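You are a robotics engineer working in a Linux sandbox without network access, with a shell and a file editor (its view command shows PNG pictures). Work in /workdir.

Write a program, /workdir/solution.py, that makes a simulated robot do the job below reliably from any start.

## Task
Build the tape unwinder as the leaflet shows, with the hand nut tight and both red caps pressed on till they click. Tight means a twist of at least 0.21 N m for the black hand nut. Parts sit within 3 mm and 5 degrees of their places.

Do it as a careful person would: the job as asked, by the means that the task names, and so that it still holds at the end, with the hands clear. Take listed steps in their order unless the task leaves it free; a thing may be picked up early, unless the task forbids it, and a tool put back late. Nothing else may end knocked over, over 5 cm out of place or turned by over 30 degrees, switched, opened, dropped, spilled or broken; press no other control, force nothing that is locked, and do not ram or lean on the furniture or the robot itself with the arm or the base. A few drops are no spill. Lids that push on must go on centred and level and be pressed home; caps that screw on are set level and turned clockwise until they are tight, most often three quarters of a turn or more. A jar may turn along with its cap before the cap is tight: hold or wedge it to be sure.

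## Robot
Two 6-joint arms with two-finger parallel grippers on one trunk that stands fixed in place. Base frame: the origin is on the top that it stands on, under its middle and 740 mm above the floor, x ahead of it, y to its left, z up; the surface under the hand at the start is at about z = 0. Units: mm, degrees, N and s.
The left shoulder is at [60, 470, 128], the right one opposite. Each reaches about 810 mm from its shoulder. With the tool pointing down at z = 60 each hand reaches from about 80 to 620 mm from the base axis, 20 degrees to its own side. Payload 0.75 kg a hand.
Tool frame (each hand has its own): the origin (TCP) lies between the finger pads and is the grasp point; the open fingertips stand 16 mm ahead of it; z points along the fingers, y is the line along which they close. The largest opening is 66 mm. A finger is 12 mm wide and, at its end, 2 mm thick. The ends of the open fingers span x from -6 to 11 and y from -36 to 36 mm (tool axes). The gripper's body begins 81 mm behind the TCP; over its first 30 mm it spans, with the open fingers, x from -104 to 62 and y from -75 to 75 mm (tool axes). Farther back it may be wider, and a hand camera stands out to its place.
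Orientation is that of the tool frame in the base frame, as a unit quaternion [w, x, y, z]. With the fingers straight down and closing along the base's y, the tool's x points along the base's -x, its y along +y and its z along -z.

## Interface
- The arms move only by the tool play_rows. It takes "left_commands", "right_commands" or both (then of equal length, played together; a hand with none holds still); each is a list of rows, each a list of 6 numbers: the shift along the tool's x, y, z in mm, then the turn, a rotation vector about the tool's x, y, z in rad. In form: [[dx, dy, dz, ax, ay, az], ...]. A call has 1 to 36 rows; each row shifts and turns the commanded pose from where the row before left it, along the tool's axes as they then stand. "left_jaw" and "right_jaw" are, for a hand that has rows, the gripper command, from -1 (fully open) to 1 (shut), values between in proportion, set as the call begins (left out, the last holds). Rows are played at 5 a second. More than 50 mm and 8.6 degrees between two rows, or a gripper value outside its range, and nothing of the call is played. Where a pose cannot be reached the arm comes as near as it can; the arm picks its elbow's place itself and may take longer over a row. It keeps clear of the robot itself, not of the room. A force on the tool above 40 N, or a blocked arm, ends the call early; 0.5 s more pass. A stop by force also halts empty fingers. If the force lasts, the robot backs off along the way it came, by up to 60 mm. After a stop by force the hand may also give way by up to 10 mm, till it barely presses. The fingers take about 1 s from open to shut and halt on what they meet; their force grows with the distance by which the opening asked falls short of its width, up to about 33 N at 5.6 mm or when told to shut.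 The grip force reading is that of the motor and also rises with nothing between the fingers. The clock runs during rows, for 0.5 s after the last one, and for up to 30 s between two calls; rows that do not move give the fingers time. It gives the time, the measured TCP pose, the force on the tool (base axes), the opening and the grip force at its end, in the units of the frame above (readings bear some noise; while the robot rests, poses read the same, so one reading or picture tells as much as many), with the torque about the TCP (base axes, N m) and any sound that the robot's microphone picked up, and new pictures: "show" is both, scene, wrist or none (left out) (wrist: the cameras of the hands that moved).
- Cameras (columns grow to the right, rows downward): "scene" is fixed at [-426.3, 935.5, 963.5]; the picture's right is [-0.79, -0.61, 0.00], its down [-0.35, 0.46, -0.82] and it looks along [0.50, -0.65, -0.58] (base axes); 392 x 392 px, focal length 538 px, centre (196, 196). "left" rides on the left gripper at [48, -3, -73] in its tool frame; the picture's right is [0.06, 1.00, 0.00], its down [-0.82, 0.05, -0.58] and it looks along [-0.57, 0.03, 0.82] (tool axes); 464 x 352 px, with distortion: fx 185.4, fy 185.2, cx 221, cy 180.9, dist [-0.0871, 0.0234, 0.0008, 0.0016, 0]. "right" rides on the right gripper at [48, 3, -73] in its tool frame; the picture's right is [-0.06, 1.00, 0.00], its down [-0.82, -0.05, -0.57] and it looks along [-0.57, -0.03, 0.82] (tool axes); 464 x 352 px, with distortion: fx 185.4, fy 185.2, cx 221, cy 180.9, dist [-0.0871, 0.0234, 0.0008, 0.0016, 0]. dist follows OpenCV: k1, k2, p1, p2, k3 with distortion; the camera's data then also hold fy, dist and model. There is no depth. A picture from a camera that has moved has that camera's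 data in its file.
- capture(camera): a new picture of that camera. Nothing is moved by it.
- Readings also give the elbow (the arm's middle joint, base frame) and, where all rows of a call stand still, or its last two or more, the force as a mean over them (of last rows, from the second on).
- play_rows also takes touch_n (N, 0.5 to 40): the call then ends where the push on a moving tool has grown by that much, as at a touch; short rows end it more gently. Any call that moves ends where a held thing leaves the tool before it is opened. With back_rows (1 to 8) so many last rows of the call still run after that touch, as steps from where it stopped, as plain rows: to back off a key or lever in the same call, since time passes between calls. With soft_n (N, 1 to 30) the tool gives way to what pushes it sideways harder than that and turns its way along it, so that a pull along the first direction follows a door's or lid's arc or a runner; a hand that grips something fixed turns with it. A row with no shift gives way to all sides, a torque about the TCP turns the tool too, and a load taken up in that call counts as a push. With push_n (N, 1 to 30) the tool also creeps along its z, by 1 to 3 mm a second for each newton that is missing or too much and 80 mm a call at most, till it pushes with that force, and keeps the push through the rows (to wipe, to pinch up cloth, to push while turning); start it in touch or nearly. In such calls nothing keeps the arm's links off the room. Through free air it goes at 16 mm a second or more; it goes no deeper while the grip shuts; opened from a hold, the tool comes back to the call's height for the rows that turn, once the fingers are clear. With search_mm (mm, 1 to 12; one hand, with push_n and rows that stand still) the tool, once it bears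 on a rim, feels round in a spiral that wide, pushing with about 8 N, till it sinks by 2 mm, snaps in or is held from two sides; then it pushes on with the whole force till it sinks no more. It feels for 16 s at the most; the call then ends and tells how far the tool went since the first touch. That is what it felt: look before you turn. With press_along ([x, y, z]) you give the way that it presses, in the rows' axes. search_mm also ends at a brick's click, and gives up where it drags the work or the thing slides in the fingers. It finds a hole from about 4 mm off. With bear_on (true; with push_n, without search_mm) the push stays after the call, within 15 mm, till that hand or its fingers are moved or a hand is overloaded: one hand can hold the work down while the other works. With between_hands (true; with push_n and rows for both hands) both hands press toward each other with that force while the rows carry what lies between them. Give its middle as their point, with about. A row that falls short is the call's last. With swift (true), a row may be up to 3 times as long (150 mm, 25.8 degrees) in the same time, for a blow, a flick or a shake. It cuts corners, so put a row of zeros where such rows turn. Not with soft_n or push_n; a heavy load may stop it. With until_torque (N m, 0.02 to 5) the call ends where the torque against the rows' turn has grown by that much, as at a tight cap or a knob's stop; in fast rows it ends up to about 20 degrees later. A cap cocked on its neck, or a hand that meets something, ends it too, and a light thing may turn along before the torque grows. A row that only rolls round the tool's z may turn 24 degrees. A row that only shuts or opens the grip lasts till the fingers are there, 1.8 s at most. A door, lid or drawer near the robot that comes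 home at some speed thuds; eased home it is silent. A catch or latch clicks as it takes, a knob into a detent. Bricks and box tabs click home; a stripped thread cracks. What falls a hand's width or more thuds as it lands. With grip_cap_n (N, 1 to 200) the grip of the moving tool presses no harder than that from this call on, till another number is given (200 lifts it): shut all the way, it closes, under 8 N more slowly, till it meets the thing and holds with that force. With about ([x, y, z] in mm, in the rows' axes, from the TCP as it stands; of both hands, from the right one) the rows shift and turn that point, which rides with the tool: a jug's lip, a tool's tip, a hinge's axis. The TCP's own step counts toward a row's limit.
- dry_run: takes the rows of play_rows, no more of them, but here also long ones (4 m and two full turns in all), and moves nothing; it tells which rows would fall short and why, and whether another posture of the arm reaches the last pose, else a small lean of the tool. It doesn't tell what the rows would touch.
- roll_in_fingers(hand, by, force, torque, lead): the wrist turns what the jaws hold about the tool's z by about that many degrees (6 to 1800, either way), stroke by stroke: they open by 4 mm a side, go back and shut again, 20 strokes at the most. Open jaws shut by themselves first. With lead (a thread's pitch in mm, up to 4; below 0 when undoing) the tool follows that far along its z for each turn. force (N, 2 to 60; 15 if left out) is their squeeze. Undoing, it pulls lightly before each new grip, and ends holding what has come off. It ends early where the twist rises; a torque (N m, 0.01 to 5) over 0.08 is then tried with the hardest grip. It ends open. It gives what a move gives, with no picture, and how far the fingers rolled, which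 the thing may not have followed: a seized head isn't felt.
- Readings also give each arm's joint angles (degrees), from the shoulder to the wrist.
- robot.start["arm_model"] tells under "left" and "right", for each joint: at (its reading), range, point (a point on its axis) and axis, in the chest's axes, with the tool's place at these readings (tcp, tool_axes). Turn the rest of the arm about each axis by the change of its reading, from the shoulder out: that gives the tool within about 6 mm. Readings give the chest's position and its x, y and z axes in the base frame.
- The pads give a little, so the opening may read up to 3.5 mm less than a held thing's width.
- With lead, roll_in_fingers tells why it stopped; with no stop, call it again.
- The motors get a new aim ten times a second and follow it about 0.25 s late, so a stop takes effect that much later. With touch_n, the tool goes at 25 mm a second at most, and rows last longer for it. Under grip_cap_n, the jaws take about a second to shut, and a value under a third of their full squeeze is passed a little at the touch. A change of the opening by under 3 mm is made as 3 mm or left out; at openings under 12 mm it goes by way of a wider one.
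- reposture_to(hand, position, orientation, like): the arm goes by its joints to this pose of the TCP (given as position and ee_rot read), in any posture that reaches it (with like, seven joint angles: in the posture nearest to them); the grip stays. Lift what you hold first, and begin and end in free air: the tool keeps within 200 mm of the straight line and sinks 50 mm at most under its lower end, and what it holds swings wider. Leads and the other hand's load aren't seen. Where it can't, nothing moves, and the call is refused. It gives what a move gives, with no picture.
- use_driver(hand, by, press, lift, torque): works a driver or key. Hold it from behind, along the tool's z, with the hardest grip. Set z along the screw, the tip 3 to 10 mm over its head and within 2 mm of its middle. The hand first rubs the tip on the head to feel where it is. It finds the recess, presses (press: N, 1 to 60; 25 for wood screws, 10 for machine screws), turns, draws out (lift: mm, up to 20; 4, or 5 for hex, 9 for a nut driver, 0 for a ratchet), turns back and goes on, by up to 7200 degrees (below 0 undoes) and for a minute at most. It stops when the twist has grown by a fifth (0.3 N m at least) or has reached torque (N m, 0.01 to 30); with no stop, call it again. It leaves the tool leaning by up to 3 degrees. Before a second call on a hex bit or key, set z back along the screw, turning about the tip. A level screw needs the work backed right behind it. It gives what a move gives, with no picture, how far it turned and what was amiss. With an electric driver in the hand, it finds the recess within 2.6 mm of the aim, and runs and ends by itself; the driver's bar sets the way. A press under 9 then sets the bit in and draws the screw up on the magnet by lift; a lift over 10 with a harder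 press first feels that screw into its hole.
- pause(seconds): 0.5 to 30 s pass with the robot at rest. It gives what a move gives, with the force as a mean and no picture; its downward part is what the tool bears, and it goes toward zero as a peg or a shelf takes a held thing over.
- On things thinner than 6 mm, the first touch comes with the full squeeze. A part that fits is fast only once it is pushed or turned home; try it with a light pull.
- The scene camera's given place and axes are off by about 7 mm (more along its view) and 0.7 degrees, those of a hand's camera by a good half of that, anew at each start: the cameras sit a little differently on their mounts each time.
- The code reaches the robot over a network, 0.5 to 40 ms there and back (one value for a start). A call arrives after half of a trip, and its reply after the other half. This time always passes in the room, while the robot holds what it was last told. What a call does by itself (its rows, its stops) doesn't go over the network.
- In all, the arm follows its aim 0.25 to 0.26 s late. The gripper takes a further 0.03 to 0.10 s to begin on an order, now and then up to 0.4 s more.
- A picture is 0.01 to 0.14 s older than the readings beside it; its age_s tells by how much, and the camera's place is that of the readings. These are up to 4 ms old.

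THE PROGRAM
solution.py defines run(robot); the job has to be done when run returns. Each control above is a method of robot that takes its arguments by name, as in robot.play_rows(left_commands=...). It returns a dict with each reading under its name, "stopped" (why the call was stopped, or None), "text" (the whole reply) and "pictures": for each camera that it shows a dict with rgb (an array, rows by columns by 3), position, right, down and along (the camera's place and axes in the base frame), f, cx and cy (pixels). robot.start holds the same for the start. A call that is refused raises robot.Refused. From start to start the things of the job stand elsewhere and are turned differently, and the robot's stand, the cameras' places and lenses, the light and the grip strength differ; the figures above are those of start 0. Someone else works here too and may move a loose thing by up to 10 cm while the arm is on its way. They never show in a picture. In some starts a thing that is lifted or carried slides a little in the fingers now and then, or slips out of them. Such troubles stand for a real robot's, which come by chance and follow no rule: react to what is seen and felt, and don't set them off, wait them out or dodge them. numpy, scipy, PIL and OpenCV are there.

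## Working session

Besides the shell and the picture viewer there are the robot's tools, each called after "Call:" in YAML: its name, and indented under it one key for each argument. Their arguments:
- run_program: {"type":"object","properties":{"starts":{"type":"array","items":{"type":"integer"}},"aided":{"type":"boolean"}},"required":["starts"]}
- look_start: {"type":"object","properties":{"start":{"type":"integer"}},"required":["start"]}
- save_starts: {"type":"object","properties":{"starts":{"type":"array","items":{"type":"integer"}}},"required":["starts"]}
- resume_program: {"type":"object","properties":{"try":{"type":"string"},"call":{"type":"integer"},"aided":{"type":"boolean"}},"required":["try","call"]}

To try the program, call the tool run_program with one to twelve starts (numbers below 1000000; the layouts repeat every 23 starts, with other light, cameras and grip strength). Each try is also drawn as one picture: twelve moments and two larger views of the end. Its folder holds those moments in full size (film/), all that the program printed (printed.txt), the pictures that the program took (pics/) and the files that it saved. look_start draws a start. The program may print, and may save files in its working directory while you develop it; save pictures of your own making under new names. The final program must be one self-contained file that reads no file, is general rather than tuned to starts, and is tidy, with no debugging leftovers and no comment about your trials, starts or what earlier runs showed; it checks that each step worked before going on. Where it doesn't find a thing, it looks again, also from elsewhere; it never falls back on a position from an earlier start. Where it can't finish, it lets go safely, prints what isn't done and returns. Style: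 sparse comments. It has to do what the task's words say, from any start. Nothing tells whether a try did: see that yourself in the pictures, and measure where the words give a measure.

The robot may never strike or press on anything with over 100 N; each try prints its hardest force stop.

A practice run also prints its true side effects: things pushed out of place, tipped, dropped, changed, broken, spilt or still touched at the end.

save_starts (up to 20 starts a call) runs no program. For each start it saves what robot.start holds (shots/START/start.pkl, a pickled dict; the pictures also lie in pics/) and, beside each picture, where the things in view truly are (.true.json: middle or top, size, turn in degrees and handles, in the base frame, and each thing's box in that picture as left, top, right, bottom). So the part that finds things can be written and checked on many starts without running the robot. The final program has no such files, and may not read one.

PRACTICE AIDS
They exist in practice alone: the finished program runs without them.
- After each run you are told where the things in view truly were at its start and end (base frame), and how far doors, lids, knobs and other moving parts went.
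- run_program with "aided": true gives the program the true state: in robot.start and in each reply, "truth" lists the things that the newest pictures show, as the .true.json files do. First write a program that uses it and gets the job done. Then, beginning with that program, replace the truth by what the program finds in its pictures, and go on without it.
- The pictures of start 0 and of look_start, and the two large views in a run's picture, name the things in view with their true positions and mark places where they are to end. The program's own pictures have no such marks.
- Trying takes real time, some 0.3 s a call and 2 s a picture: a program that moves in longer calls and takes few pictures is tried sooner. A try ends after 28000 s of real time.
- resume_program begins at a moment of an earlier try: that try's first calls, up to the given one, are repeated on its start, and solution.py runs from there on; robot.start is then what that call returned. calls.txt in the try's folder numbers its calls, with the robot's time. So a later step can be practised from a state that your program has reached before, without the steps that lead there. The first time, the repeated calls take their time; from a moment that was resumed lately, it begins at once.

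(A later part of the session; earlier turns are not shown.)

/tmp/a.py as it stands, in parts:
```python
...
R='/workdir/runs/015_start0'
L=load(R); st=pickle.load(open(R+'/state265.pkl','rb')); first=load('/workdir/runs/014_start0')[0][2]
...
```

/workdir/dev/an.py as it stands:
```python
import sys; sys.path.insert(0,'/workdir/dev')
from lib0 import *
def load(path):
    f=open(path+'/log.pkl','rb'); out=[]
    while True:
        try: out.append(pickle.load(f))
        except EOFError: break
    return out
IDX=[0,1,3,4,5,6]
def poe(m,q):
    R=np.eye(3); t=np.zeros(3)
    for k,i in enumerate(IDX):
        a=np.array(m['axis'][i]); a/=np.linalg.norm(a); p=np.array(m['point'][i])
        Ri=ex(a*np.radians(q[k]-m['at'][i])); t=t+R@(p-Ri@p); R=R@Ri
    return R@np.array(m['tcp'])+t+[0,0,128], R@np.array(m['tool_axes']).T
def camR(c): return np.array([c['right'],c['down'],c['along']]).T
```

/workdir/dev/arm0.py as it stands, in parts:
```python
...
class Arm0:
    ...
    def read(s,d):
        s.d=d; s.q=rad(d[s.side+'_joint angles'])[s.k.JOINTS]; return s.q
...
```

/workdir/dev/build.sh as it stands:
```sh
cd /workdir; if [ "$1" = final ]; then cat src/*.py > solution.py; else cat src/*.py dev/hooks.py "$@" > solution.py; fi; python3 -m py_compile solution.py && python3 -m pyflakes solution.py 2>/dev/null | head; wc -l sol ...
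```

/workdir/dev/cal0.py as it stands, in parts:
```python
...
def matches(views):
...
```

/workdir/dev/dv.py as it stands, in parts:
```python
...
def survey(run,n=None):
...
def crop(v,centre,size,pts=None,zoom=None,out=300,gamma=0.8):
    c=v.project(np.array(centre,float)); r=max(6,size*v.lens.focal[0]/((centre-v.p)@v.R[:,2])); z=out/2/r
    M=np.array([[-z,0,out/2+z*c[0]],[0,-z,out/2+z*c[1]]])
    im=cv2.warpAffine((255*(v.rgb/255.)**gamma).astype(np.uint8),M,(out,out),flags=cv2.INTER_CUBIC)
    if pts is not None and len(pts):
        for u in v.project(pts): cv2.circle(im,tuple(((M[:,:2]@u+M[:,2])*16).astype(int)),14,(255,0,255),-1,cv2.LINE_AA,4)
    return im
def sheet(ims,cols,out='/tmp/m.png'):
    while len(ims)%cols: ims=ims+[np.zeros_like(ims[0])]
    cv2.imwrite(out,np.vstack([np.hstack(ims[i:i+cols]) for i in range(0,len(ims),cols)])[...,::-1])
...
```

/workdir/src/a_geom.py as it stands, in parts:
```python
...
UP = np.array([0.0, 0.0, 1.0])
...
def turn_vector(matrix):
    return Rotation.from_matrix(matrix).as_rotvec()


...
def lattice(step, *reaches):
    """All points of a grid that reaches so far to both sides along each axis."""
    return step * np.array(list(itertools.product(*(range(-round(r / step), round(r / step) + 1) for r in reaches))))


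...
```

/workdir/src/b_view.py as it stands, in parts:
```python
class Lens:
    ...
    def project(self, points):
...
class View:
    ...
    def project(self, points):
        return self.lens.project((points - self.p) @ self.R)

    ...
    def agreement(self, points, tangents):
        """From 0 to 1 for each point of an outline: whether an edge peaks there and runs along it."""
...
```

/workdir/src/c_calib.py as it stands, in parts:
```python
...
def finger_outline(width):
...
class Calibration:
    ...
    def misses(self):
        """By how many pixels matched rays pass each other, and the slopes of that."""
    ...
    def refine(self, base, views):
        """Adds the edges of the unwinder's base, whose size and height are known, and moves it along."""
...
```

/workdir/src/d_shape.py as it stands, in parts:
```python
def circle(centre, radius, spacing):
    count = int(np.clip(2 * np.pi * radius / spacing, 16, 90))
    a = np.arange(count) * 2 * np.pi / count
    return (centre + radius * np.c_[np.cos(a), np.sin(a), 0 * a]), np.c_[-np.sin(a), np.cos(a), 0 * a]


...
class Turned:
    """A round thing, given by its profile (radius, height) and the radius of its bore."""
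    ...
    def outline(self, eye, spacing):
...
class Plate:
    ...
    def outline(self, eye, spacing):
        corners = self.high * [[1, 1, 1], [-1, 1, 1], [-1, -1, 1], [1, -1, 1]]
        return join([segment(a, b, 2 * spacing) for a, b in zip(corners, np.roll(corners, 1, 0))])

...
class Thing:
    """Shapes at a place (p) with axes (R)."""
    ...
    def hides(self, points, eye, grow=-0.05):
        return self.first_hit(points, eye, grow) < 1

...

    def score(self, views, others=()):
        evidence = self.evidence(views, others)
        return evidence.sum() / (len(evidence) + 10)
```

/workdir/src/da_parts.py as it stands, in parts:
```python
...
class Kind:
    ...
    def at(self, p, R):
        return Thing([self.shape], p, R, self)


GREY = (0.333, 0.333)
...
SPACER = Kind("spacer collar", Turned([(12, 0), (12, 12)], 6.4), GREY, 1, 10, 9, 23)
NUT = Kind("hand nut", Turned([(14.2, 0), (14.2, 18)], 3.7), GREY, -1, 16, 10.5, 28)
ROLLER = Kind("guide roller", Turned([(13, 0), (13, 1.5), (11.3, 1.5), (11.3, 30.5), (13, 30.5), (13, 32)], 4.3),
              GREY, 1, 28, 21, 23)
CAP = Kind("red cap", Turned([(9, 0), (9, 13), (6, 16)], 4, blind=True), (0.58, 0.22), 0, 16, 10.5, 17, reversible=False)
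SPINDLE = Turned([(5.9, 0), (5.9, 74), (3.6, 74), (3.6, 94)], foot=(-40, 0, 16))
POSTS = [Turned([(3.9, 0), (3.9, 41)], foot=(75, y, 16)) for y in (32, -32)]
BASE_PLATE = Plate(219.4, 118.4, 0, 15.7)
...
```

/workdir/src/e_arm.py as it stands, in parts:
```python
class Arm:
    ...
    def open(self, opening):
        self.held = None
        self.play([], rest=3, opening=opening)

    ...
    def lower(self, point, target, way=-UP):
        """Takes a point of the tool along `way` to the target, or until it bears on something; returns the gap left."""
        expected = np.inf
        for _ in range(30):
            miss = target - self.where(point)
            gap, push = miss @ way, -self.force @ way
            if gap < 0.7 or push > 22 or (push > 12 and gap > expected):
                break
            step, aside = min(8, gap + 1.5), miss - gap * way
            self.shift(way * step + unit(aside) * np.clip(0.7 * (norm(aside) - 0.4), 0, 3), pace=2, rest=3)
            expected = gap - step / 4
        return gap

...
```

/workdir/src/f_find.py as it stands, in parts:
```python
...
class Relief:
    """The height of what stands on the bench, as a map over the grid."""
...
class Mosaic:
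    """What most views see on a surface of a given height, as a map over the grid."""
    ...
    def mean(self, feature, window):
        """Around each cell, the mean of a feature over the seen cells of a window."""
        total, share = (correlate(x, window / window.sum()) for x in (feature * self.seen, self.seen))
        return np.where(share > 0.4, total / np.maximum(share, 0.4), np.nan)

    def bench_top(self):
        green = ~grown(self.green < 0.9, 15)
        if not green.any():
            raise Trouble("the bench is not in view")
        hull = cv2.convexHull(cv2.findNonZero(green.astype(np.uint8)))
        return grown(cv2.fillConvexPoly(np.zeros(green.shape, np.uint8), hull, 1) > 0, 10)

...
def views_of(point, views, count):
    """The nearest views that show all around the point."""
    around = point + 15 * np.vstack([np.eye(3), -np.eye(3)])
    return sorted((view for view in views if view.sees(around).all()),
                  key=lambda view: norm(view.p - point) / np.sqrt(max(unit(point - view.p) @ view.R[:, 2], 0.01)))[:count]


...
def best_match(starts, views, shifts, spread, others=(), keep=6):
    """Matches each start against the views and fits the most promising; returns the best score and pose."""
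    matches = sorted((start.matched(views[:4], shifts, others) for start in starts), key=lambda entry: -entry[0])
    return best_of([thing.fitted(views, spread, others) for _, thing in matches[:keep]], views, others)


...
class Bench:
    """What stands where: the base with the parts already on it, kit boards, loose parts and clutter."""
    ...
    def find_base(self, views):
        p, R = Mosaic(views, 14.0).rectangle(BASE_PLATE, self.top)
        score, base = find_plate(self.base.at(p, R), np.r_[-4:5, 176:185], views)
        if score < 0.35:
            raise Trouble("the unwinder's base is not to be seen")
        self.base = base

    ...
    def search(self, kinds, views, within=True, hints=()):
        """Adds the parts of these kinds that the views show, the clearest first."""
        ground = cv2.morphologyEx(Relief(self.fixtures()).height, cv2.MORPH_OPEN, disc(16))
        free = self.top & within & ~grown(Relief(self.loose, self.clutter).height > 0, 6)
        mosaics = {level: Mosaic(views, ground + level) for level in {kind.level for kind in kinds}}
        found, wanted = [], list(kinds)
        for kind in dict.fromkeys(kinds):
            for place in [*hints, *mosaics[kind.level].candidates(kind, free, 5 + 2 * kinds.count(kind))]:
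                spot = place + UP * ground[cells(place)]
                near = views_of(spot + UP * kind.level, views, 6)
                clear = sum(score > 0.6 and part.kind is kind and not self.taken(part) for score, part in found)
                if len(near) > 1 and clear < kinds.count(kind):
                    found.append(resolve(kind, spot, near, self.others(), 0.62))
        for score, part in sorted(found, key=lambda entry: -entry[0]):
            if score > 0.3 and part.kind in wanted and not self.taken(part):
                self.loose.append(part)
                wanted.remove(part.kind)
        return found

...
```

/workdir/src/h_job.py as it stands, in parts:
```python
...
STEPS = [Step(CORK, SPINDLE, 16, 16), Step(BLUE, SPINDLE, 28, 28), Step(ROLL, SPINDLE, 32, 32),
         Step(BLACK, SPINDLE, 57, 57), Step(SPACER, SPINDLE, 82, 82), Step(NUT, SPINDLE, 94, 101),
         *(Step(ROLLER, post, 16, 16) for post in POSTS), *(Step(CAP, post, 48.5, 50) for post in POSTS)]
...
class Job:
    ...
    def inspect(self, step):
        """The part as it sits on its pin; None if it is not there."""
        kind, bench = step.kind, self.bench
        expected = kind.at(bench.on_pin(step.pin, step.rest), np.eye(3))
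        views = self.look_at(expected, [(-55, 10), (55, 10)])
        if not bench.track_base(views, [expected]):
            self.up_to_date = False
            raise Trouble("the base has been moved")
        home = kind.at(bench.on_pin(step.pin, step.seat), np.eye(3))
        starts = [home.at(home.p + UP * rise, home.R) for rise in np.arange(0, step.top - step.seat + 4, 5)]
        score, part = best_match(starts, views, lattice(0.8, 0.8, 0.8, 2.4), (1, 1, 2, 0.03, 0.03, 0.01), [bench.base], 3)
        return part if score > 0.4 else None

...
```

View /tmp/m.png

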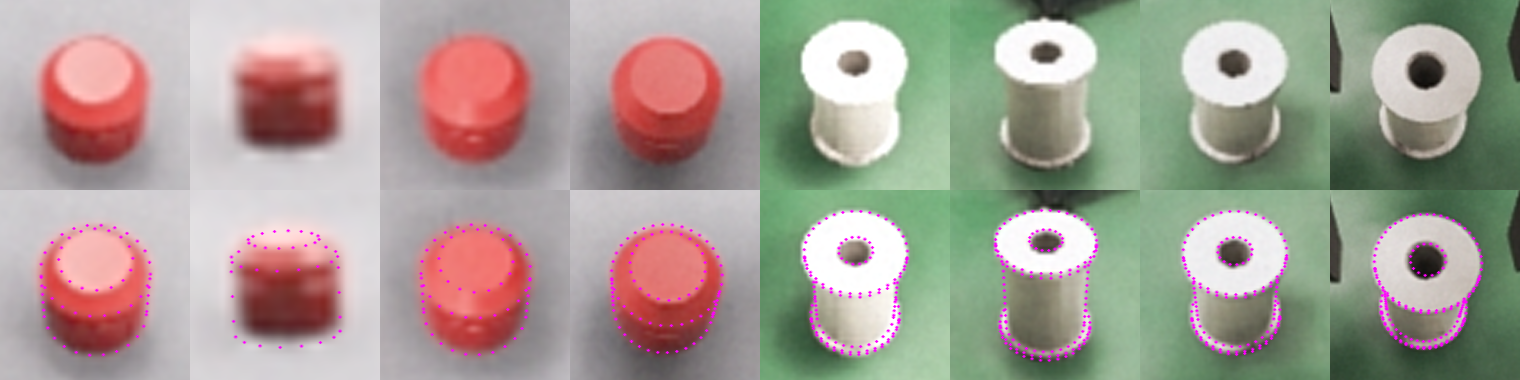

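```bash
cd /workdir; python3 - <<'E'
import re
def sub(f,a,b):
    s=open(f).read(); assert s.count(a)==1,(f,a,s.count(a)); open(f,'w').write(s.replace(a,b))
sub('src/da_parts.py','''NUT = Kind("hand nut", Turned([(14.2, 0), (14.2, 18)], 3.7), GREY, -1, 16, 10.5, 28)''',
'''NUT = Kind("hand nut", Turned([(9.5, 0), (9.5, 5.5), (14.3, 5.5), (14.3, 18)], 3.7), GREY, -1, 16, 11.5, 28,
           reversible=False)''')
sub('src/da_parts.py','GREY, 1, 28, 21, 23)','GREY, 1, 28, 21, 22)')
sub('src/d_shape.py','''    def score(self, views, others=()):''','''    def shows_through(self, views, behind):
        """How clearly the views show those edges of another thing that it would have to hide."""
        evidence = [[]]
        for view in views:
            points, tangents = behind.outline(view)
            hidden = self.hides(points, view.p, -1.0)
            evidence.append(view.agreement(points[hidden], tangents[hidden]))
        evidence = np.concatenate(evidence)
        return evidence.sum() / (len(evidence) + 10)

    def score(self, views, others=()):''')
sub('src/e_arm.py','min(8, gap + 1.5)','min(8, gap + 0.6)')
sub('src/f_find.py','Relief(self.loose, self.clutter).height > 0, 6)','Relief(self.loose + self.columns, self.clutter).height > 0, 6)')
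E
cat > /tmp/b.py <<'E'
exec(open('/tmp/a.py').read().split("ims=[];ims2=[]")[0])
def V(*ii): return [[s.view(L[i][2]) for s in S if s.side in L[i][2]['pictures']][0] for i in ii]
def insp(k,views):
    step=STEPS[k]; kind=step.kind
    b=Thing([BASE_PLATE,SPINDLE,*POSTS],*st['base'])
    for s in STEPS[:k]: b.shapes.append(Turned(s.kind.shape.profile,s.kind.shape.bore,np.r_[s.pin.foot[:2],s.seat]))
    home=kind.at(b.p+b.R@np.r_[step.pin.foot[:2],step.seat],np.eye(3))
    starts=[home.at(home.p+UP*rise,home.R) for rise in np.arange(0,step.top-step.seat+4,5)]
    score,part=best_match(starts,views,lattice(0.8,0.8,0.8,2.4),(1,1,2,0.03,0.03,0.01),[b],3)
    return f'{score:.2f}/{part.shows_through(views,b):.2f} z{part.p[2]-step.seat:.1f}'
for k,pos,neg in ((1,[40],[]),(2,[81],[40]),(3,[122],[81]),(4,[149],[122]),(5,[181,241,265],[149]),(6,[315],[265]),(7,[344],[315]),(8,[369,378],[315,344]),(9,[403,413],[344,378])):
    print(STEPS[k].kind.name,[insp(k,V(i-1,i)) for i in pos],'absent:',[insp(k,V(i-1,i)) for i in neg])
E
python3 /tmp/b.py
```

```text
blue flange ['0.55/0.12 z-0.7'] absent: []
film roll ['0.76/0.05 z-0.3'] absent: ['0.14/0.41 z69.2']
black flange ['0.58/0.04 z-0.8'] absent: ['0.15/0.54 z7.6']
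spacer collar ['0.60/0.04 z-0.9'] absent: ['0.11/0.43 z32.2']
hand nut ['0.51/0.02 z7.5', '0.41/0.04 z-0.5', '0.44/0.03 z0.1'] absent: ['0.14/0.46 z-2.0']
guide roller ['0.66/0.08 z0.4'] absent: ['0.09/0.21 z37.3']
guide roller ['0.63/0.11 z0.1'] absent: ['0.10/0.30 z42.9']
red cap ['0.69/0.09 z1.7', '0.66/0.05 z0.6'] absent: ['0.11/0.33 z2.5', '0.14/0.29 z3.4']
red cap ['0.61/0.07 z1.2', '0.62/0.04 z-0.2'] absent: ['0.16/0.36 z2.4', '0.15/0.35 z1.8']
```

```bash
cd /workdir; python3 - <<'E'
def sub(f,a,b):
    s=open(f).read(); assert s.count(a)==1,(f,a,s.count(a)); open(f,'w').write(s.replace(a,b))
sub('src/h_job.py','return part if score > 0.4 else None','return part if score - part.shows_through(views, bench.base) > 0.18 else None')
E
cat > dev/sub.py <<'E'
def sub(f,a,b):
    f='/workdir/src/'+f if '/' not in f else f
    s=open(f).read(); assert s.count(a)==1,(f,a,s.count(a)); open(f,'w').write(s.replace(a,b))
E
bash dev/build.sh
```

```text
1625 solution.py
```

Call:
run_program:
  starts: [53,58,68,49]
  aided: true

```text
start 53: the program ran to its end; ended at 1520 s after 579 calls; force stops 3, the hardest at 42 N; side effects: none; picture: runs/016_start53/film.png
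truly, at the start (base frame, mm): unwinder base middle [275.0, 41.0, 55.0], turned -96.0 degrees; cork brake ring middle [176.0, 252.0, 6.0], turned 148.0 degrees; blue flange middle [340.0, 278.0, 22.0], turned -89.0 degrees; film roll middle [251.0, 442.0, 22.0], turned -74.0 degrees; black flange middle [544.0, -278.0, 13.0], turned -66.0 degrees; spacer collar middle [458.0, 215.0, 14.0], turned 179.0 degrees; guide roller middle [424.0, -130.0, 16.0], turned -55.0 degrees; guide roller middle [152.0, -198.0, 13.0], turned 97.0 degrees; black hand nut middle [410.0, -46.0, 9.0], turned -152.0 degrees; post cap middle [255.0, -279.0, 16.0], turned 98.0 degrees; post cap middle [267.0, -389.0, 16.0], turned -83.0 degrees; roller kit board middle [327.0, -311.0, 4.0], turned -83.0 degrees; leaflet middle [600.0, 30.0, 133.0], turned -90.0 degrees; flange kit board middle [354.0, 320.0, 4.0], turned -92.0 degrees
truly, at the end (base frame, mm): unwinder base middle [275.0, 41.0, 55.0], turned -96.0 degrees; blue flange middle [279.0, 81.0, 41.0], turned -120.0 degrees; film roll middle [280.0, 82.0, 47.0], turned -87.0 degrees; black flange middle [279.0, 81.0, 69.0], turned 166.0 degrees; spacer collar middle [279.0, 81.0, 88.0], turned -62.0 degrees; guide roller middle [300.0, -36.0, 32.0], turned -70.0 degrees; guide roller middle [236.0, -29.0, 32.0], turned -172.0 degrees; black hand nut middle [279.0, 81.0, 103.0], turned -140.0 degrees; post cap middle [300.0, -36.0, 57.0], turned 114.0 degrees; post cap middle [236.0, -30.0, 57.0], turned -29.0 degrees; flange kit board middle [354.0, 320.0, 4.0], turned -92.0 degrees; roller kit board middle [327.0, -311.0, 4.0], turned -83.0 degrees; anti-static t-shirt middle [602.0, 472.0, 44.0], its own corners (two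 of the hem, then the upper outer ends) [[508.0, 464.0, 4.0], [613.0, 492.0, 2.0], [521.0, 343.0, 12.0], [532.0, 532.0, 1.0]], the middle of its top edge [712.0, 440.0, 5.0], 12% lying open

start 58: the program ran to its end; ended at 2016 s after 752 calls; force stops 0; side effects: none; picture: runs/016_start58/film.png
truly, at the start (base frame, mm): unwinder base middle [275.0, 92.0, 55.0], turned -95.0 degrees; cork brake ring middle [254.0, 494.0, 14.0], turned -95.0 degrees; blue flange middle [213.0, 316.0, 21.0], turned -155.0 degrees; film roll middle [380.0, 544.0, 21.0], turned 24.0 degrees; black flange middle [463.0, -296.0, 19.0], turned 34.0 degrees; spacer collar middle [392.0, 190.0, 6.0], turned -72.0 degrees; guide roller middle [239.0, -159.0, 24.0], turned 23.0 degrees; guide roller middle [286.0, -78.0, 13.0], turned -178.0 degrees; black hand nut middle [380.0, -46.0, 9.0], turned 110.0 degrees; post cap middle [185.0, -312.0, 9.0], turned -95.0 degrees; post cap middle [253.0, -314.0, 16.0], turned -92.0 degrees; roller kit board middle [326.0, -247.0, 4.0], turned -92.0 degrees; leaflet middle [614.0, 97.0, 133.0], turned -90.0 degrees; flange kit board middle [345.0, 390.0, 4.0], turned -90.0 degrees
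truly, at the end (base frame, mm): unwinder base middle [275.0, 93.0, 55.0], turned -95.0 degrees; film roll middle [277.0, 133.0, 47.0], turned -123.0 degrees; black flange middle [277.0, 132.0, 69.0], turned 108.0 degrees; guide roller middle [237.0, 20.0, 32.0], turned 38.0 degrees; guide roller middle [301.0, 15.0, 32.0], turned 86.0 degrees; black hand nut middle [278.0, 132.0, 103.0], turned 73.0 degrees; post cap middle [237.0, 20.0, 57.0], turned 24.0 degrees; post cap middle [301.0, 15.0, 57.0], turned -80.0 degrees; flange kit board middle [345.0, 390.0, 4.0], turned -90.0 degrees; roller kit board middle [326.0, -247.0, 4.0], turned -92.0 degrees; anti-static t-shirt middle [602.0, 522.0, 44.0], its own corners (two of the hem, then the upper outer ends) [[508.0, 514.0, 4.0], [613.0, 542.0, 2.0], [521.0, 393.0, 12.0], [532.0, 582.0, 1.0]], the middle of its top edge [712.0, 490.0, 5.0], 12% lying open

start 68: the program ran to its end; ended at 1333 s after 492 calls; force stops 0; side effects: none; picture: runs/016_start68/film.png
truly, at the start (base frame, mm): unwinder base middle [317.0, -6.0, 55.0], turned -87.0 degrees; cork brake ring middle [50.0, 233.0, 6.0], turned -172.0 degrees; blue flange middle [330.0, 230.0, 22.0], turned 104.0 degrees; film roll middle [397.0, 506.0, 20.0], turned -176.0 degrees; black flange middle [321.0, -457.0, 14.0], turned 106.0 degrees; spacer collar middle [430.0, -81.0, 6.0], turned 122.0 degrees; guide roller middle [304.0, -161.0, 24.0], turned -148.0 degrees; guide roller middle [380.0, -162.0, 24.0], turned -149.0 degrees; black hand nut middle [191.0, -192.0, 13.0], turned -74.0 degrees; post cap middle [571.0, -318.0, 8.0], turned 94.0 degrees; post cap middle [257.0, -348.0, 16.0], turned -91.0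 degrees; flange kit board middle [345.0, 340.0, 4.0], turned -90.0 degrees; roller kit board middle [328.0, -279.0, 4.0], turned -91.0 degrees; anti-static t-shirt middle [602.0, 472.0, 44.0], its own corners (two of the hem, then the upper outer ends) [[508.0, 464.0, 4.0], [613.0, 492.0, 2.0], [521.0, 343.0, 12.0], [532.0, 532.0, 1.0]], the middle of its top edge [712.0, 440.0, 5.0], 12% lying open
truly, at the end (base frame, mm): unwinder base middle [317.0, -6.0, 55.0], turned -87.0 degrees; blue flange middle [315.0, 34.0, 41.0], turned 86.0 degrees; film roll middle [315.0, 35.0, 47.0], turned 35.0 degrees; black flange middle [315.0, 34.0, 69.0], turned -180.0 degrees; spacer collar middle [315.0, 34.0, 88.0], turned 167.0 degrees; guide roller middle [289.0, -82.0, 32.0], turned -133.0 degrees; guide roller middle [353.0, -79.0, 32.0], turned -149.0 degrees; black hand nut middle [315.0, 34.0, 103.0], turned 166.0 degrees; post cap middle [289.0, -82.0, 57.0], turned 137.0 degrees; post cap middle [353.0, -79.0, 57.0], turned -60.0 degrees; flange kit board middle [345.0, 340.0, 4.0], turned -90.0 degrees; roller kit board middle [328.0, -279.0, 4.0], turned -91.0 degrees; anti-static t-shirt middle [602.0, 472.0, 44.0], its own corners (two of the hem, then the upper outer ends) [[508.0, 464.0, 4.0], [613.0, 492.0, 2.0], [521.0, 343.0, 12.0], [532.0, 532.0, 1.0]], the middle of its top edge [712.0, 440.0, 5.0], 12% lying open

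start 49: the program ran to its end; ended at 1196 s after 456 calls; force stops 0; side effects: none; picture: runs/016_start49/film.png
truly, at the start (base frame, mm): unwinder base middle [261.0, -3.0, 55.0], turned -101.0 degrees; cork brake ring middle [239.0, 432.0, 14.0], turned 118.0 degrees; blue flange middle [235.0, 221.0, 22.0], turned 143.0 degrees; film roll middle [401.0, 418.0, 23.0], turned 88.0 degrees; black flange middle [347.0, -357.0, 21.0], turned 109.0 degrees; spacer collar middle [345.0, 149.0, 11.0], turned 104.0 degrees; guide roller middle [453.0, -70.0, 16.0], turned 135.0 degrees; guide roller middle [330.0, -171.0, 24.0], turned 2.0 degrees; black hand nut middle [238.0, -249.0, 17.0], turned -178.0 degrees; post cap middle [450.0, -351.0, 16.0], turned -163.0 degrees; post cap middle [253.0, -378.0, 16.0], turned -85.0 degrees; roller kit board middle [317.0, -302.0, 4.0], turned -85.0 degrees; anti-static t-shirt middle [602.0, 473.0, 44.0], its own corners (two of the hem, then the upper outer ends) [[508.0, 464.0, 4.0], [613.0, 492.0, 2.0], [521.0, 343.0, 12.0], [532.0, 532.0, 1.0]], the middle of its top edge [712.0, 440.0, 5.0], 12% lying open; flange kit board middle [315.0, 304.0, 4.0], turned -99.0 degrees
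truly, at the end (base frame, mm): unwinder base middle [259.0, 2.0, 55.0], turned -99.0 degrees; cork brake ring middle [266.0, 41.0, 22.0], turned -48.0 degrees; blue flange middle [235.0, 221.0, 22.0], turned 143.0 degrees; film roll middle [401.0, 418.0, 23.0], turned 88.0 degrees; black flange middle [347.0, -357.0, 21.0], turned 109.0 degrees; spacer collar middle [345.0, 149.0, 11.0], turned 104.0 degrees; guide roller middle [453.0, -70.0, 16.0], turned 135.0 degrees; guide roller middle [330.0, -171.0, 24.0], turned 2.0 degrees; black hand nut middle [238.0, -249.0, 17.0], turned -178.0 degrees; post cap middle [450.0, -351.0, 16.0], turned -163.0 degrees; post cap middle [253.0, -378.0, 16.0], turned -85.0 degrees; roller kit board middle [317.0, -302.0, 4.0], turned -85.0 degrees; flange kit board middle [315.0, 304.0, 4.0], turned -99.0 degrees; anti-static t-shirt middle [602.0, 473.0, 44.0], its own corners (two of the hem, then the upper outer ends) [[508.0, 464.0, 4.0], [613.0, 492.0, 2.0], [521.0, 343.0, 12.0], [532.0, 532.0, 1.0]], the middle of its top edge [712.0, 440.0, 5.0], 12% lying open
Stopped at the cork ring: the cork ring has been moved. Not done: cork ring, blue flange, film roll, black flange, spacer collar, hand nut, guide roller, guide roller, red cap, red cap
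```

```bash
cd /workdir; for s in 53 58 68 49; do tail -1 runs/016_start$s/log.txt; done; cut -c1-200 runs/016_start49/log.txt | head -70
```

```text
 579  END t=1520 real=2046 cpu=168 left 0
 752  END t=2016 real=2459 cpu=202 left 0
 492  END t=1333 real=1731 cpu=164 left 0
 456  END t=1196 real=1413 cpu=74 left 10
   0  ===== cork ring t=0 real=0 cpu=1
  34    search flange*0.70 roll*0.75 flange*0.67
  34    search ring*0.65 collar0.33 collar*0.55 collar0.49 collar0.21 collar0.38 collar0.33 collar0.26 nut*0.70 roller*0.72 roller*0.72 cap*0.58 cap*0.61 cap0.34
  34   survey: base [262.49  -3.49  -0.  ] -100.6 boards 2; film roll [400 416  25] 0; blue flange [236 218  20] 0; black flange [ 349 -358   17] 0; guide roller [455 -70  14] 0; guide roller [ 332 -1
  38    search *0.62 [238.3  428.89  14.84] tilt 0.0 [([239.0, 432.0, 14.0], 0)]
  38   pick left cost 0.0 hold pitch 0 tool tilt 0 hold [ 2.  0. 20.] goal [269.84  35.83  16.  ]
  41    settle 2 miss [-0.77 -0.48 -0.25] 0.3
  45    lower gap -1.1: 12(0.5,-0.5)f4 4(-0.7,-0.2)f4 -1(-0.3,-0.2)f4
  47    hold [-0.01  0.07 19.93] [ 0.   -0.01 -1.  ] moved [-0.9   0.07  0.43] 1.3 score 0.38>0.62 [([235.0, 432.0, 40.0], 1)]
  47   width 44.3
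  49     hold [-0.11  0.14 19.99] [ 0.02 -0.01 -1.  ] moved [-0.09  0.06  0.05] 0.7 score 0.67>0.68 [([271.0, 42.0, 140.0], 1)]
  49     base True [-0.01 -0.76] 0.32 score 0.46 n 108
  52     settle 3 miss [0.06 0.04 0.21] 0.3
  53     hold [-0.12  0.13 20.  ] [ 0.02 -0.01 -1.  ] moved [-0.02 -0.    0.01] 0.1 score 0.70>0.70 [([268.0, 39.0, 123.0], 1)]
  53     base True [ 0.09 -0.72] 0.12 score 0.42 n 129
  54     settle 1 miss [0.11 0.03 0.48] 0.2
  55     hold [-0.11  0.13 19.96] [ 0.02 -0.   -1.  ] moved [ 0.01 -0.   -0.04] 0.2 score 0.69>0.70 [([268.0, 38.0, 124.0], 1)]
  55     base True [ 0.16 -0.02] 0.01 score 0.47 n 124
  68    lower gap -1.0: 91(0.4,-0.5)f4 82(0.5,0.5)f3 74(1.1,0.1)f4 69(0.2,-0.7)f4 60(0.2,-0.9)f4 52(0.3,-0.7)f4 43(0.3,-0.6)f3 37(0.5,-0.5)f4 28(0.3,-0.5)f3 19(0.4,-0.7)f4 12(0.4,-0.7)f4 4(0.6,-0.4)f4
  73    base True [ 0.11 -0.18] -0.19 score 0.38 n 518
  73   inspect (array([-0.14, -0.19, -2.58]), 'tilt 0.4 score 0.72') [([268.0, 37.0, 22.0], 0)]
  73   pick left cost 0.1 hold pitch 0 tool tilt 0 hold [ 2.  0. 20.] goal [270.01  34.18  16.  ]
  76    settle 2 miss [ 0.76  0.4  -0.47] 0.2
  80    lower gap -1.7: 12(1.1,0.4)f4 5(1.4,0.3)f4 -2(1.0,0.4)f4
  82    hold [ 1.57  0.1  18.67] [ 0.02 -0.01 -1.  ] moved [-0.86  0.06  0.6 ] 1.3 score 0.47>0.72 [([268.0, 37.0, 33.0], 1)]
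  82   width 44.1
  84     hold [ 0.64  0.06 18.9 ] [ 0.04 -0.   -1.  ] moved [-0.93 -0.04  0.23] 1.2 score 0.35>0.68 [([268.0, 38.0, 149.0], 1)]
  84     base True [-0.22 -0.09] -0.00 score 0.49 n 130
  86     settle 2 miss [-0.36 -0.08 -0.96] 0.3
  87     hold [ 0.59  0.05 18.93] [ 0.04  0.   -1.  ] moved [-0.05 -0.01  0.03] 0.3 score 0.68>0.68 [([268.0, 37.0, 122.0], 0)]
  87     base True [-0.03 -0.11] -0.01 score 0.53 n 129
 100    lower gap -1.3: 89(0.5,-0.0)f4 82(0.5,0.3)f4 74(0.3,0.8)f4 66(0.4,0.4)f4 59(0.7,0.6)f4 50(0.7,0.7)f4 42(0.6,0.3)f5 34(0.6,0.6)f5 26(0.5,0.6)f5 19(0.5,0.8)f6 10(0.6,1.0)f6 1(0.6,0.8)f6 -1(0.8,0
 105    base True [-0.23  0.42] 0.23 score 0.36 n 519
 105   inspect (array([ 0.42,  0.66, -2.46]), 'tilt 0.5 score 0.71') [([268.0, 38.0, 22.0], 0)]
 105   pick left cost 0.3 hold pitch 0 tool tilt 0 hold [ 2.  0. 20.] goal [269.38  34.43  16.  ]
 108    settle 2 miss [ 0.43 -0.45  0.65] 0.1
 112    lower gap -0.0: 13(0.5,-0.7)f3 4(0.9,0.7)f3 -0(0.9,0.6)f3
 114    hold [ 2.35  0.01 20.9 ] [ 0.03  0.02 -1.  ] moved [0.1  0.02 0.9 ] 2.1 score 0.46>0.67 [([267.0, 39.0, 34.0], 0)]
 114   width 44.8
 116     hold [-0.86  0.01 21.47] [ 0.03  0.03 -1.  ] moved [-3.21  0.    0.57] 0.7 score 0.06>0.69 [([269.0, 37.0, 150.0], 1)]
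 116     base True [0.24 0.41] -0.15 score 0.43 n 152
 121     settle 5 miss [ 0.21  0.15 -0.28] 0.2
 122     hold [-0.83  0.02 21.47] [ 0.03  0.02 -1.  ] moved [ 0.03  0.01 -0.  ] 0.3 score 0.70>0.70 [([269.0, 39.0, 123.0], 1)]
 122     base True [ 0.23 -0.27] -0.02 score 0.41 n 178
 135    lower gap -1.0: 91(0.7,-0.2)f4 82(0.6,0.1)f4 74(0.7,0.8)f3 71(0.9,-0.3)f11 60(-0.4,0.1)f6 51(-0.6,0.3)f6 42(-0.4,0.3)f5 35(-0.5,0.7)f5 27(-0.2,0.4)f7 19(-0.1,0.4)f7 10(-0.2,0.5)f7 3(-0.2,0.6)f
 140    base True [-0.74  1.18] 0.37 score 0.42 n 524
 140   inspect (array([ 0.49,  0.01, -2.45]), 'tilt 0.4 score 0.72') [([268.0, 39.0, 22.0], 0)]
 140   pick left cost 0.3 hold pitch 0 tool tilt 0 hold [ 2.  0. 20.] goal [268.97  35.77  16.  ]
 144    settle 3 miss [ 0.38 -0.33  1.36] 0.1
 149    lower gap -0.9: 13(0.5,-0.4)f3 3(0.7,-0.1)f4 1(0.7,-0.5)f4 -1(0.7,-0.0)f3
 151    hold [ 1.91  0.06 19.76] [ 0.02  0.   -1.  ] moved [-0.64  0.06  0.46] 1.1 score 0.57>0.74 [([267.0, 39.0, 34.0], 1)]
 151   width 44.9
 153     hold [-0.35  0.06 19.81] [-0.01 -0.01 -1.  ] moved [-2.25 -0.01  0.05] 1.8 score 0.11>0.68 [([270.0, 39.0, 148.0], 1)]
 153     base True [-0.55  0.7 ] -0.05 score 0.47 n 199
 158     settle 5 miss [-0.18  0.12  1.35] 0.3
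 159     hold [-0.48  0.   19.86] [-0.01 -0.01 -1.  ] moved [-0.13 -0.06  0.05] 0.3 score 0.63>0.65 [([267.0, 40.0, 124.0], 2)]
 159     base True [0.17 0.46] -0.02 score 0.45 n 191
 172    lower gap -0.7: 90(-0.3,0.7)f4 82(0.6,-0.4)f3 74(0.2,0.3)f4 66(0.4,0.0)f3 57(0.7,-0.1)f4 50(0.6,-0.1)f4 42(0.7,0.0)f4 34(0.6,-0.6)f3 26(0.1,-0.0)f3 18(0.2,-0.2)f4 10(0.1,0.2)f4 2(0.2,0.4)f3 -1
 177    base True [-0.06 -0.06] 0.16 score 0.44 n 513
 177   inspect (array([-0.16, -0.08, -2.33]), 'tilt 0.9 score 0.65') [([267.0, 40.0, 22.0], 0)]
 177   pick left cost 0.5 hold pitch 0 tool tilt 1 hold [ 2.  0. 20.] goal [268.47  36.88  15.99]
 179    settle 1 miss [-0.05 -0.65  0.15] 0.4
 183    lower gap -1.2: 11(-0.9,0.4)f3 2(-1.1,1.7)f1 -1(-1.5,2.0)f1
 185    hold [-0.37 -0.04 19.54] [ 0.  0. -1.] moved [-0.82 -0.02  0.32] 0.2 score 0.38>0.64 [([267.0, 40.0, 37.0], 1)]
 185   width 44.4
 187     hold [-0.43 -0.03 19.55] [ 0.   -0.01 -1.  ] moved [-0.06  0.01  0.01] 0.6 score 0.65>0.67 [([268.0, 40.0, 148.0], 1)]
 187     base True [0.31 0.05] -0.11 score 0.50 n 111
 195     settle 8 miss [0.39 0.31 1.24] 0.2
 196     hold [-0.52  0.02 19.64] [ 0.01 -0.01 -1.  ] moved [-0.09  0.05  0.08] 0.4 score 0.67>0.67 [([268.0, 41.0, 124.0], 0)]
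 196     base True [-0.1  -0.18] -0.18 score 0.43 n 114
```

```bash
cd /workdir; cat > dev/brief.py <<'E'
import sys,re,glob
for pat in sys.argv[1:]:
  for r in sorted(glob.glob('/workdir/runs/'+pat)):
    out=''; L=open(r+'/log.txt').read().split('\n'); base=[]
    for l in L:
        n=l[:4].strip(); t=l[4:].strip()
        if t.startswith('====='): out+=f" |{n} "+re.sub(r'^===== (\w+) (\w+).*',lambda m:m[2] if m[1] in('red','hand','guide') else m[1],t)
        elif t.startswith('TROUBLE'): out+=f" !{n}[{t[11:]}]"
        elif t.startswith(('STOPPED','REFUSED')): out+=f" !{n}[{t[:60]}]"
        elif t.startswith('HEARD'): out+=f" <{t[6:]}>"
        elif t.startswith('pick'):
            m=re.match(r'pick (\w)\w+ cost ([\d.]+) hold pitch (\d+) tool tilt (\d+)',t); out+=f" {m[1].upper()}"+(f"p{m[3]}" if m[3]!='0' else '')+(f"t{m[4]}" if int(m[4])>9 else '')
        elif t.startswith('lower gap'):
            g=float(re.match(r'lower gap ([-\d.]+)',t)[1]); f=max([int(x) for x in re.findall(r'f(-?\d+)',t)]+[0])
            if g>2.5 or f>15: out+=f" g{g:.0f}f{f}@{n}"
        elif t.startswith('inspect'):
            m=re.match(r'inspect \(array\(\[(.*?)\]\).*score ([\d.]+)',t)
            out+=f" z{float(m[1].split(',')[2]):.1f}" if m else ' zNone'
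        elif t.startswith('survey'): out+=' SURVEY'
        elif t.startswith('set_down'): out+=' SETDOWN'
        elif t.startswith('hold'):
            m=re.search(r'moved \[(.*?)\] ([\d.]+) score ([\d.]+)>([\d.]+)',t); d=sum(float(x)**2 for x in m[1].split())**.5
            if d>2.5 or float(m[2])>4: out+=f" slid{d:.0f}/{float(m[2]):.0f}@{n}"
            if float(m[4])<0.3: out+=f" LOW{m[4]}@{n}"
        elif t.startswith('base'):
            m=re.search(r'score ([\d.]+) n (\d+)',t)
            if int(m[2])>300: base.append(float(m[1]))
        elif t.startswith(('tighten','press')):
            if 'False' in t: out+=' '+t
        elif t.startswith('END'): out+=f' |{n} {t}'
        elif 'Traceback' in t: out+=' CRASH'
    print(r.split('/')[-1],f'base{sum(base)/max(1,len(base)):.2f}',out)
E
python3 dev/brief.py '016_start5*' 016_start68
```

```text
016_start53 base0.59  |0 cork SURVEY L z-0.7 |73 blue L z-0.3 |108 film L z0.0 |140 black Rp15t15 g34f12@170 g34f14@187 g34f16@200 g34f14@215 g34f16@228 !231[put_on the black flange does not go on] !234[STOPPED stopped in row 10 (right hand): the force on the too] !235[STOPPED stopped in row 10 (right hand): the force on the too] !236[STOPPED stopped in row 6 (right hand): the force on the tool] !236[settle the black flange slipped out of the fingers] zNone !239[locate the black flange was not found] SURVEY zNone Rp15t15 z-1.1 |309 spacer L z-0.6 |335 nut Rp15t15 z7.5 z0.3 |427 roller R z0.4 |455 roller Rp40t48 z0.4 |488 cap R z1.2 <snap> z0.2 |529 cap R z1.4 <snap> z0.1 |579 END t=1520 real=2046 cpu=168 left 0
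016_start58 base0.56  |0 cork SURVEY L slid3/2@47 z0.1 |74 blue L z-0.3 |113 film L z0.1 |156 black Rp30t19 z-0.4 |192 spacer L z-0.0 |218 nut Lp15t15 z8.2 z0.5 |312 roller Rp52t38 z1.1 |352 roller R z1.1 |402 cap R slid4/1@417 z2.1 <snap> z0.6 |442 cap Rp52t39 g14f29@450 !450[pick the fingers did not get round the red cap] Rp40t52 g18f11@496 !496[pick the fingers did not get round the red cap] Rp52t40 g15f26@506 !506[pick the fingers did not get round the red cap] Rp40t52 g4f12@552 !552[pick the fingers did not get round the red cap] Rp52t40 g15f27@559 !559[pick the fingers did not get round the red cap] Rp40t53 g24f11@605 !605[pick the fingers did not get round the red cap] Rp52t39 g15f29@614 !614[pick the fingers did not get round the red cap] Rp40t53 g4f11@660 !660[pick the fingers did not get round the red cap] Rp52t40 g16f22@666 !666[pick the fingers did not get round the red cap] Rp40t51 z2.0 <snap> z1.1 |752 END t=2016 real=2459 cpu=202 left 0
016_start68 base0.60  |0 cork SURVEY L slid6/1@49 !53[STOPPED stopped in row 8 (left hand): the held thing left th] !53[settle the cork ring slipped out of the fingers] zNone !55[locate the cork ring was not found] SURVEY zNone L z-0.1 |118 blue L slid5/1@132 z-0.1 |157 film L z0.1 |191 black Rp15t15 z-0.3 |227 spacer Rp15t15 z0.1 |260 nut Rp15t34 z8.1 z0.7 |345 roller R z0.1 |375 roller R z0.3 |406 cap R z1.4 <snap> z0.1 |451 cap R z1.5 <snap> z-0.5 |492 END t=1333 real=1731 cpu=164 left 0
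```

```bash
cd /workdir; cat > /tmp/a.py <<'E'
exec(open('/workdir/dev/dv.py').read())
S,V,C,truth=survey('/workdir/runs/016_start49',32)
print(np.degrees(C.x.reshape(2,12)[:,:6]),C.x.reshape(2,12)[:,6:9],np.degrees(C.x.reshape(2,12)[:,9:]),np.sum(np.abs(C.misses()[0])<0.4),len(C.matches[0]))
b=Bench.__new__(Bench); b.top=Mosaic(V,12.).bench_top(); b.base=Thing([BASE_PLATE,SPINDLE,*POSTS],np.zeros(3),np.eye(3)); b.find_base(V)
vs=views_of(b.base.middle,V,24)
print(b.base.p,[round(b.base.score([v]),2) for v in vs])
C.refine(b.base,vs)
print(b.base.p,[round(b.base.score([v]),2) for v in vs],[v.sight.side[0] for v in vs])
print(np.degrees(C.x.reshape(2,12)[:,:6]),C.x.reshape(2,12)[:,6:9],np.degrees(C.x.reshape(2,12)[:,9:]),np.sum(np.abs(C.misses()[0])<0.4))
sheet([crop(v,b.base.p+UP*30,140,b.base.outline(v)[0],out=500) for v in vs[:6]],3)
E
python3 /tmp/a.py
```

```text
[[-1.66 -0.06 -0.14  4.32  0.17 -3.01]
 [ 0.86  0.53 -0.26 -2.22 -0.45 -1.58]] [[-2.62  1.73  4.15]
 [-3.38 -2.15  9.58]] [[ 0.32 -0.68  0.26]
 [ 0.13  0.39 -0.44]] 3386 6494
[263.02  -3.2   -0.  ] [np.float64(0.62), np.float64(0.51), np.float64(0.2), np.float64(0.67), np.float64(0.53), np.float64(0.48), np.float64(0.44), np.float64(0.56), np.float64(0.52), np.float64(0.51), np.float64(0.68), np.float64(0.48)]
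[262.49  -3.49  -0.  ] [np.float64(0.63), np.float64(0.65), np.float64(0.32), np.float64(0.66), np.float64(0.55), np.float64(0.53), np.float64(0.51), np.float64(0.61), np.float64(0.54), np.float64(0.52), np.float64(0.68), np.float64(0.57)] ['r', 'r', 'l', 'r', 'l', 'l', 'l', 'r', 'r', 'l', 'r', 'l']
[[-1.56 -0.05 -0.27  4.32  0.4  -2.97]
 [ 0.86  0.42  0.03 -2.24 -0.7  -1.6 ]] [[-2.57  1.66  4.12]
 [-3.29 -2.26  9.63]] [[ 0.29 -0.71  0.24]
 [ 0.07  0.31 -0.48]] 3305
```

View /tmp/m.png

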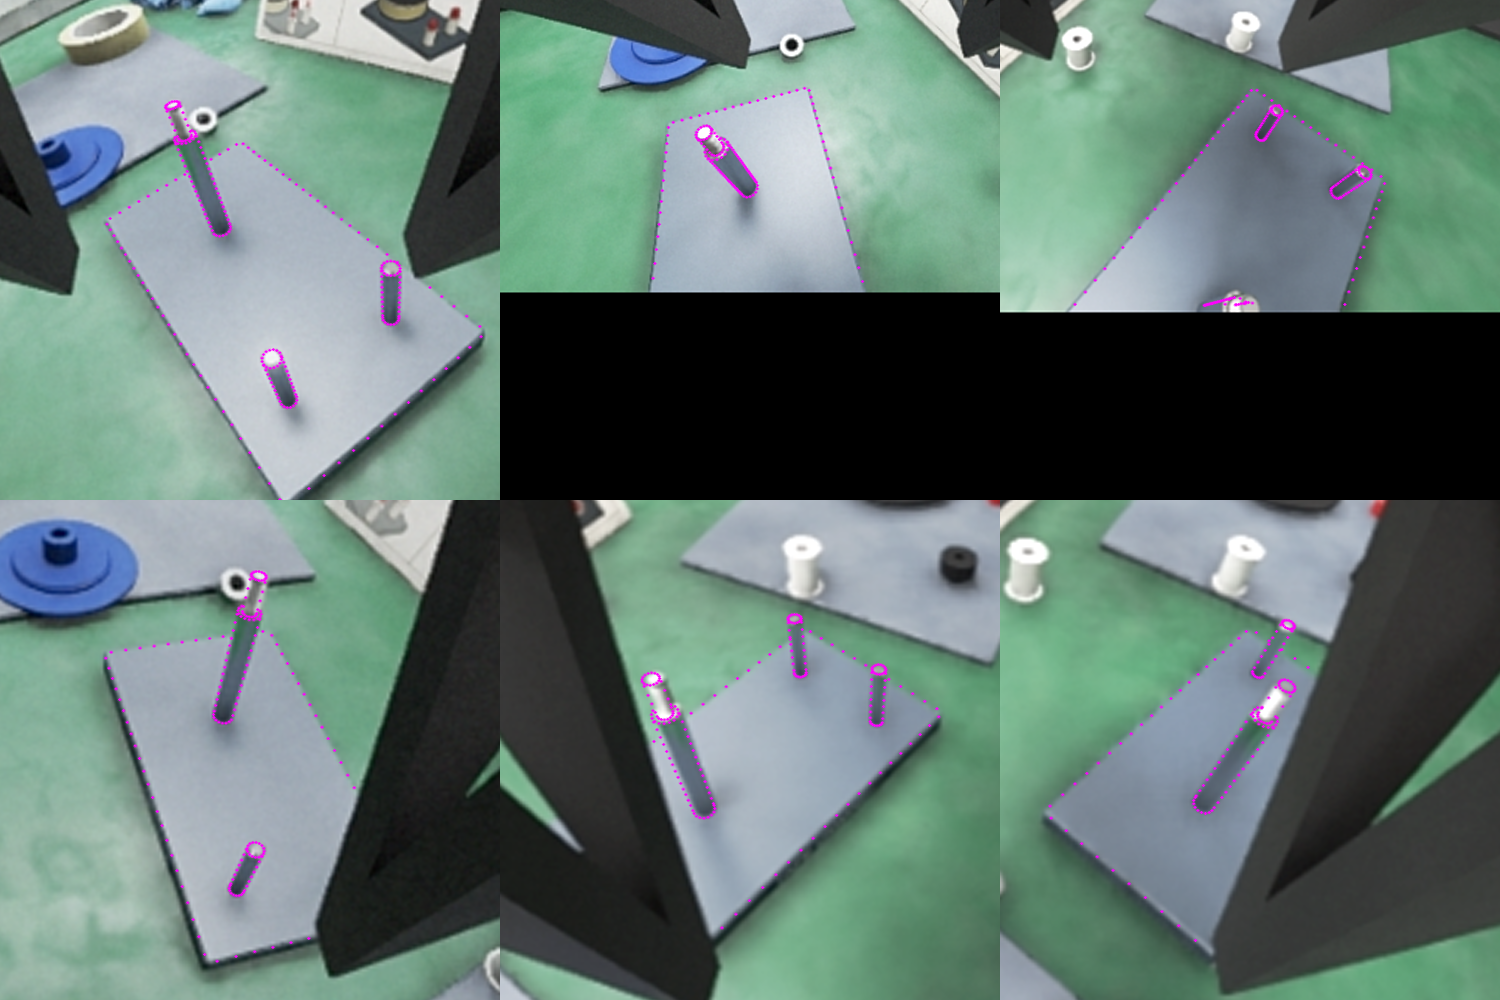

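```bash
cd /workdir; cat > /tmp/a.py <<'E'
exec(open('/workdir/dev/dv.py').read())
for r in (49,53,58,68):
    run=f'/workdir/runs/016_start{r}'
    s=pickle.load(open(run+'/log.pkl','rb'))[2]
    st=pickle.load(open(sorted(glob.glob(run+'/state*.pkl'))[0],'rb')) if glob.glob(run+'/state*.pkl') else None
    print(r,s['chest position'],np.round(s['chest axes'],4).tolist(),[ (s['pictures'][h]['f'],s['pictures'][h]['cx'],s['pictures'][h]['cy']) for h in ('left','right')])
    if st:
        for o,m,sm,_ in st['arms']: print('  ',np.degrees(o),m[0]-sm[0],np.degrees(turn_vector(m[1]@sm[1].T)))
S,V,C,truth=survey('/workdir/runs/016_start49',32)
miss=C.misses()[0]; i,j=C.matches[:2]
np.set_printoptions(precision=1)
for k in range(32):
    m=miss[(i==k)|(j==k)]; print(k,V[k].sight.side[0],len(m),f'{np.mean(np.abs(m)<0.4):.2f} {np.mean(np.abs(m)<1):.2f} {np.mean(np.abs(m)<2.5):.2f}',end=' | ' if k%4<3 else '\n')
print('cross',np.sum((i<16)&(j>=16)),np.mean(np.abs(miss[(i<16)&(j>=16)])<.4))
ims=[]
for f,s in zip(C.fingers,S):
    f.p,f.R=s.mount; im=cv2.resize((255*(np.clip(f.rgb,0,255)/255)**.6).astype(np.uint8),None,fx=3,fy=3,interpolation=cv2.INTER_CUBIC)
    for u in f.project(finger_outline(f.width)[0]): cv2.circle(im,tuple(((u*3+1)*16).astype(int)),14,(255,0,255),-1,cv2.LINE_AA,4)
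    ims.append(im[550:1056][::-1,::-1]); print(f.agreement(*finger_outline(f.width)).mean())
sheet(ims,1)
E
python3 /tmp/a.py
```

```text
49 [0.1, 0.1, 128.0] [[1.0, 0.0, 0.0], [0.0, 1.0, 0.0], [0.0, 0.0, 1.0]] [(185.4, 221.0, 180.9), (185.4, 221.0, 180.9)]
53 [-0.0, -0.0, 127.9] [[1.0, -0.0002, 0.0], [0.0002, 1.0, 0.0], [0.0, 0.0, 1.0]] [(185.4, 221.0, 180.9), (185.4, 221.0, 180.9)]
   [ 1.13  0.11 -0.1  -3.2  -0.28 -0.05] [-0.3   0.1   3.29] [0.15 0.44 0.28]
   [ 1.12  0.17 -0.15 -2.34 -0.7  -4.05] [-0.75  1.39  3.25] [ 0.14  0.57 -0.09]
58 [0.0, 0.2, 128.0] [[1.0, -0.0002, 0.0], [0.0002, 1.0, 0.0], [0.0, 0.0, 1.0]] [(185.4, 221.0, 180.9), (185.4, 221.0, 180.9)]
   [-0.15  0.11 -0.36 -0.7   1.28  1.77] [-5.17  0.36  6.93] [-0.28  0.18  0.01]
   [-1.72 -0.37 -0.02  5.01  0.38  2.51] [-4.32 -0.82  4.93] [-0.26  0.    0.01]
68 [0.1, 0.1, 127.9] [[1.0, -0.0002, 0.0], [0.0002, 1.0, 0.0], [0.0, 0.0, 1.0]] [(185.4, 221.0, 180.9), (185.4, 221.0, 180.9)]
   [-0.06 -0.14 -0.06  1.28  0.1  -0.26] [-0.57 -0.88 -1.23] [ 0.38  0.43 -0.49]
   [ 0.18 -0.03  0.06 -1.44  1.58  3.08] [ 0.62 -2.7   4.43] [-0.23 -0.23  0.28]
0 l 673 0.64 0.73 0.76 | 1 l 529 0.48 0.61 0.68 | 2 l 747 0.64 0.73 0.76 | 3 l 627 0.61 0.68 0.70
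4 l 340 0.22 0.29 0.31 | 5 l 908 0.68 0.76 0.78 | 6 l 141 0.18 0.26 0.28 | 7 l 595 0.66 0.73 0.76
8 l 124 0.35 0.44 0.50 | 9 l 188 0.38 0.48 0.55 | 10 l 446 0.53 0.63 0.66 | 11 l 202 0.35 0.44 0.47
12 l 112 0.26 0.35 0.42 | 13 l 355 0.26 0.37 0.41 | 14 l 491 0.47 0.56 0.60 | 15 l 340 0.41 0.54 0.59
16 r 594 0.59 0.65 0.70 | 17 r 598 0.57 0.67 0.70 | 18 r 377 0.50 0.60 0.64 | 19 r 572 0.62 0.68 0.71
20 r 293 0.35 0.45 0.50 | 21 r 742 0.69 0.74 0.76 | 22 r 81 0.20 0.30 0.32 | 23 r 368 0.44 0.52 0.56
24 r 131 0.19 0.27 0.31 | 25 r 320 0.46 0.55 0.60 | 26 r 499 0.59 0.71 0.75 | 27 r 73 0.26 0.36 0.44
28 r 106 0.19 0.25 0.25 | 29 r 236 0.10 0.14 0.16 | 30 r 609 0.55 0.64 0.67 | 31 r 571 0.54 0.64 0.67
cross 2632 0.4726443768996961
0.9626549030870608
0.9533446735797814
```

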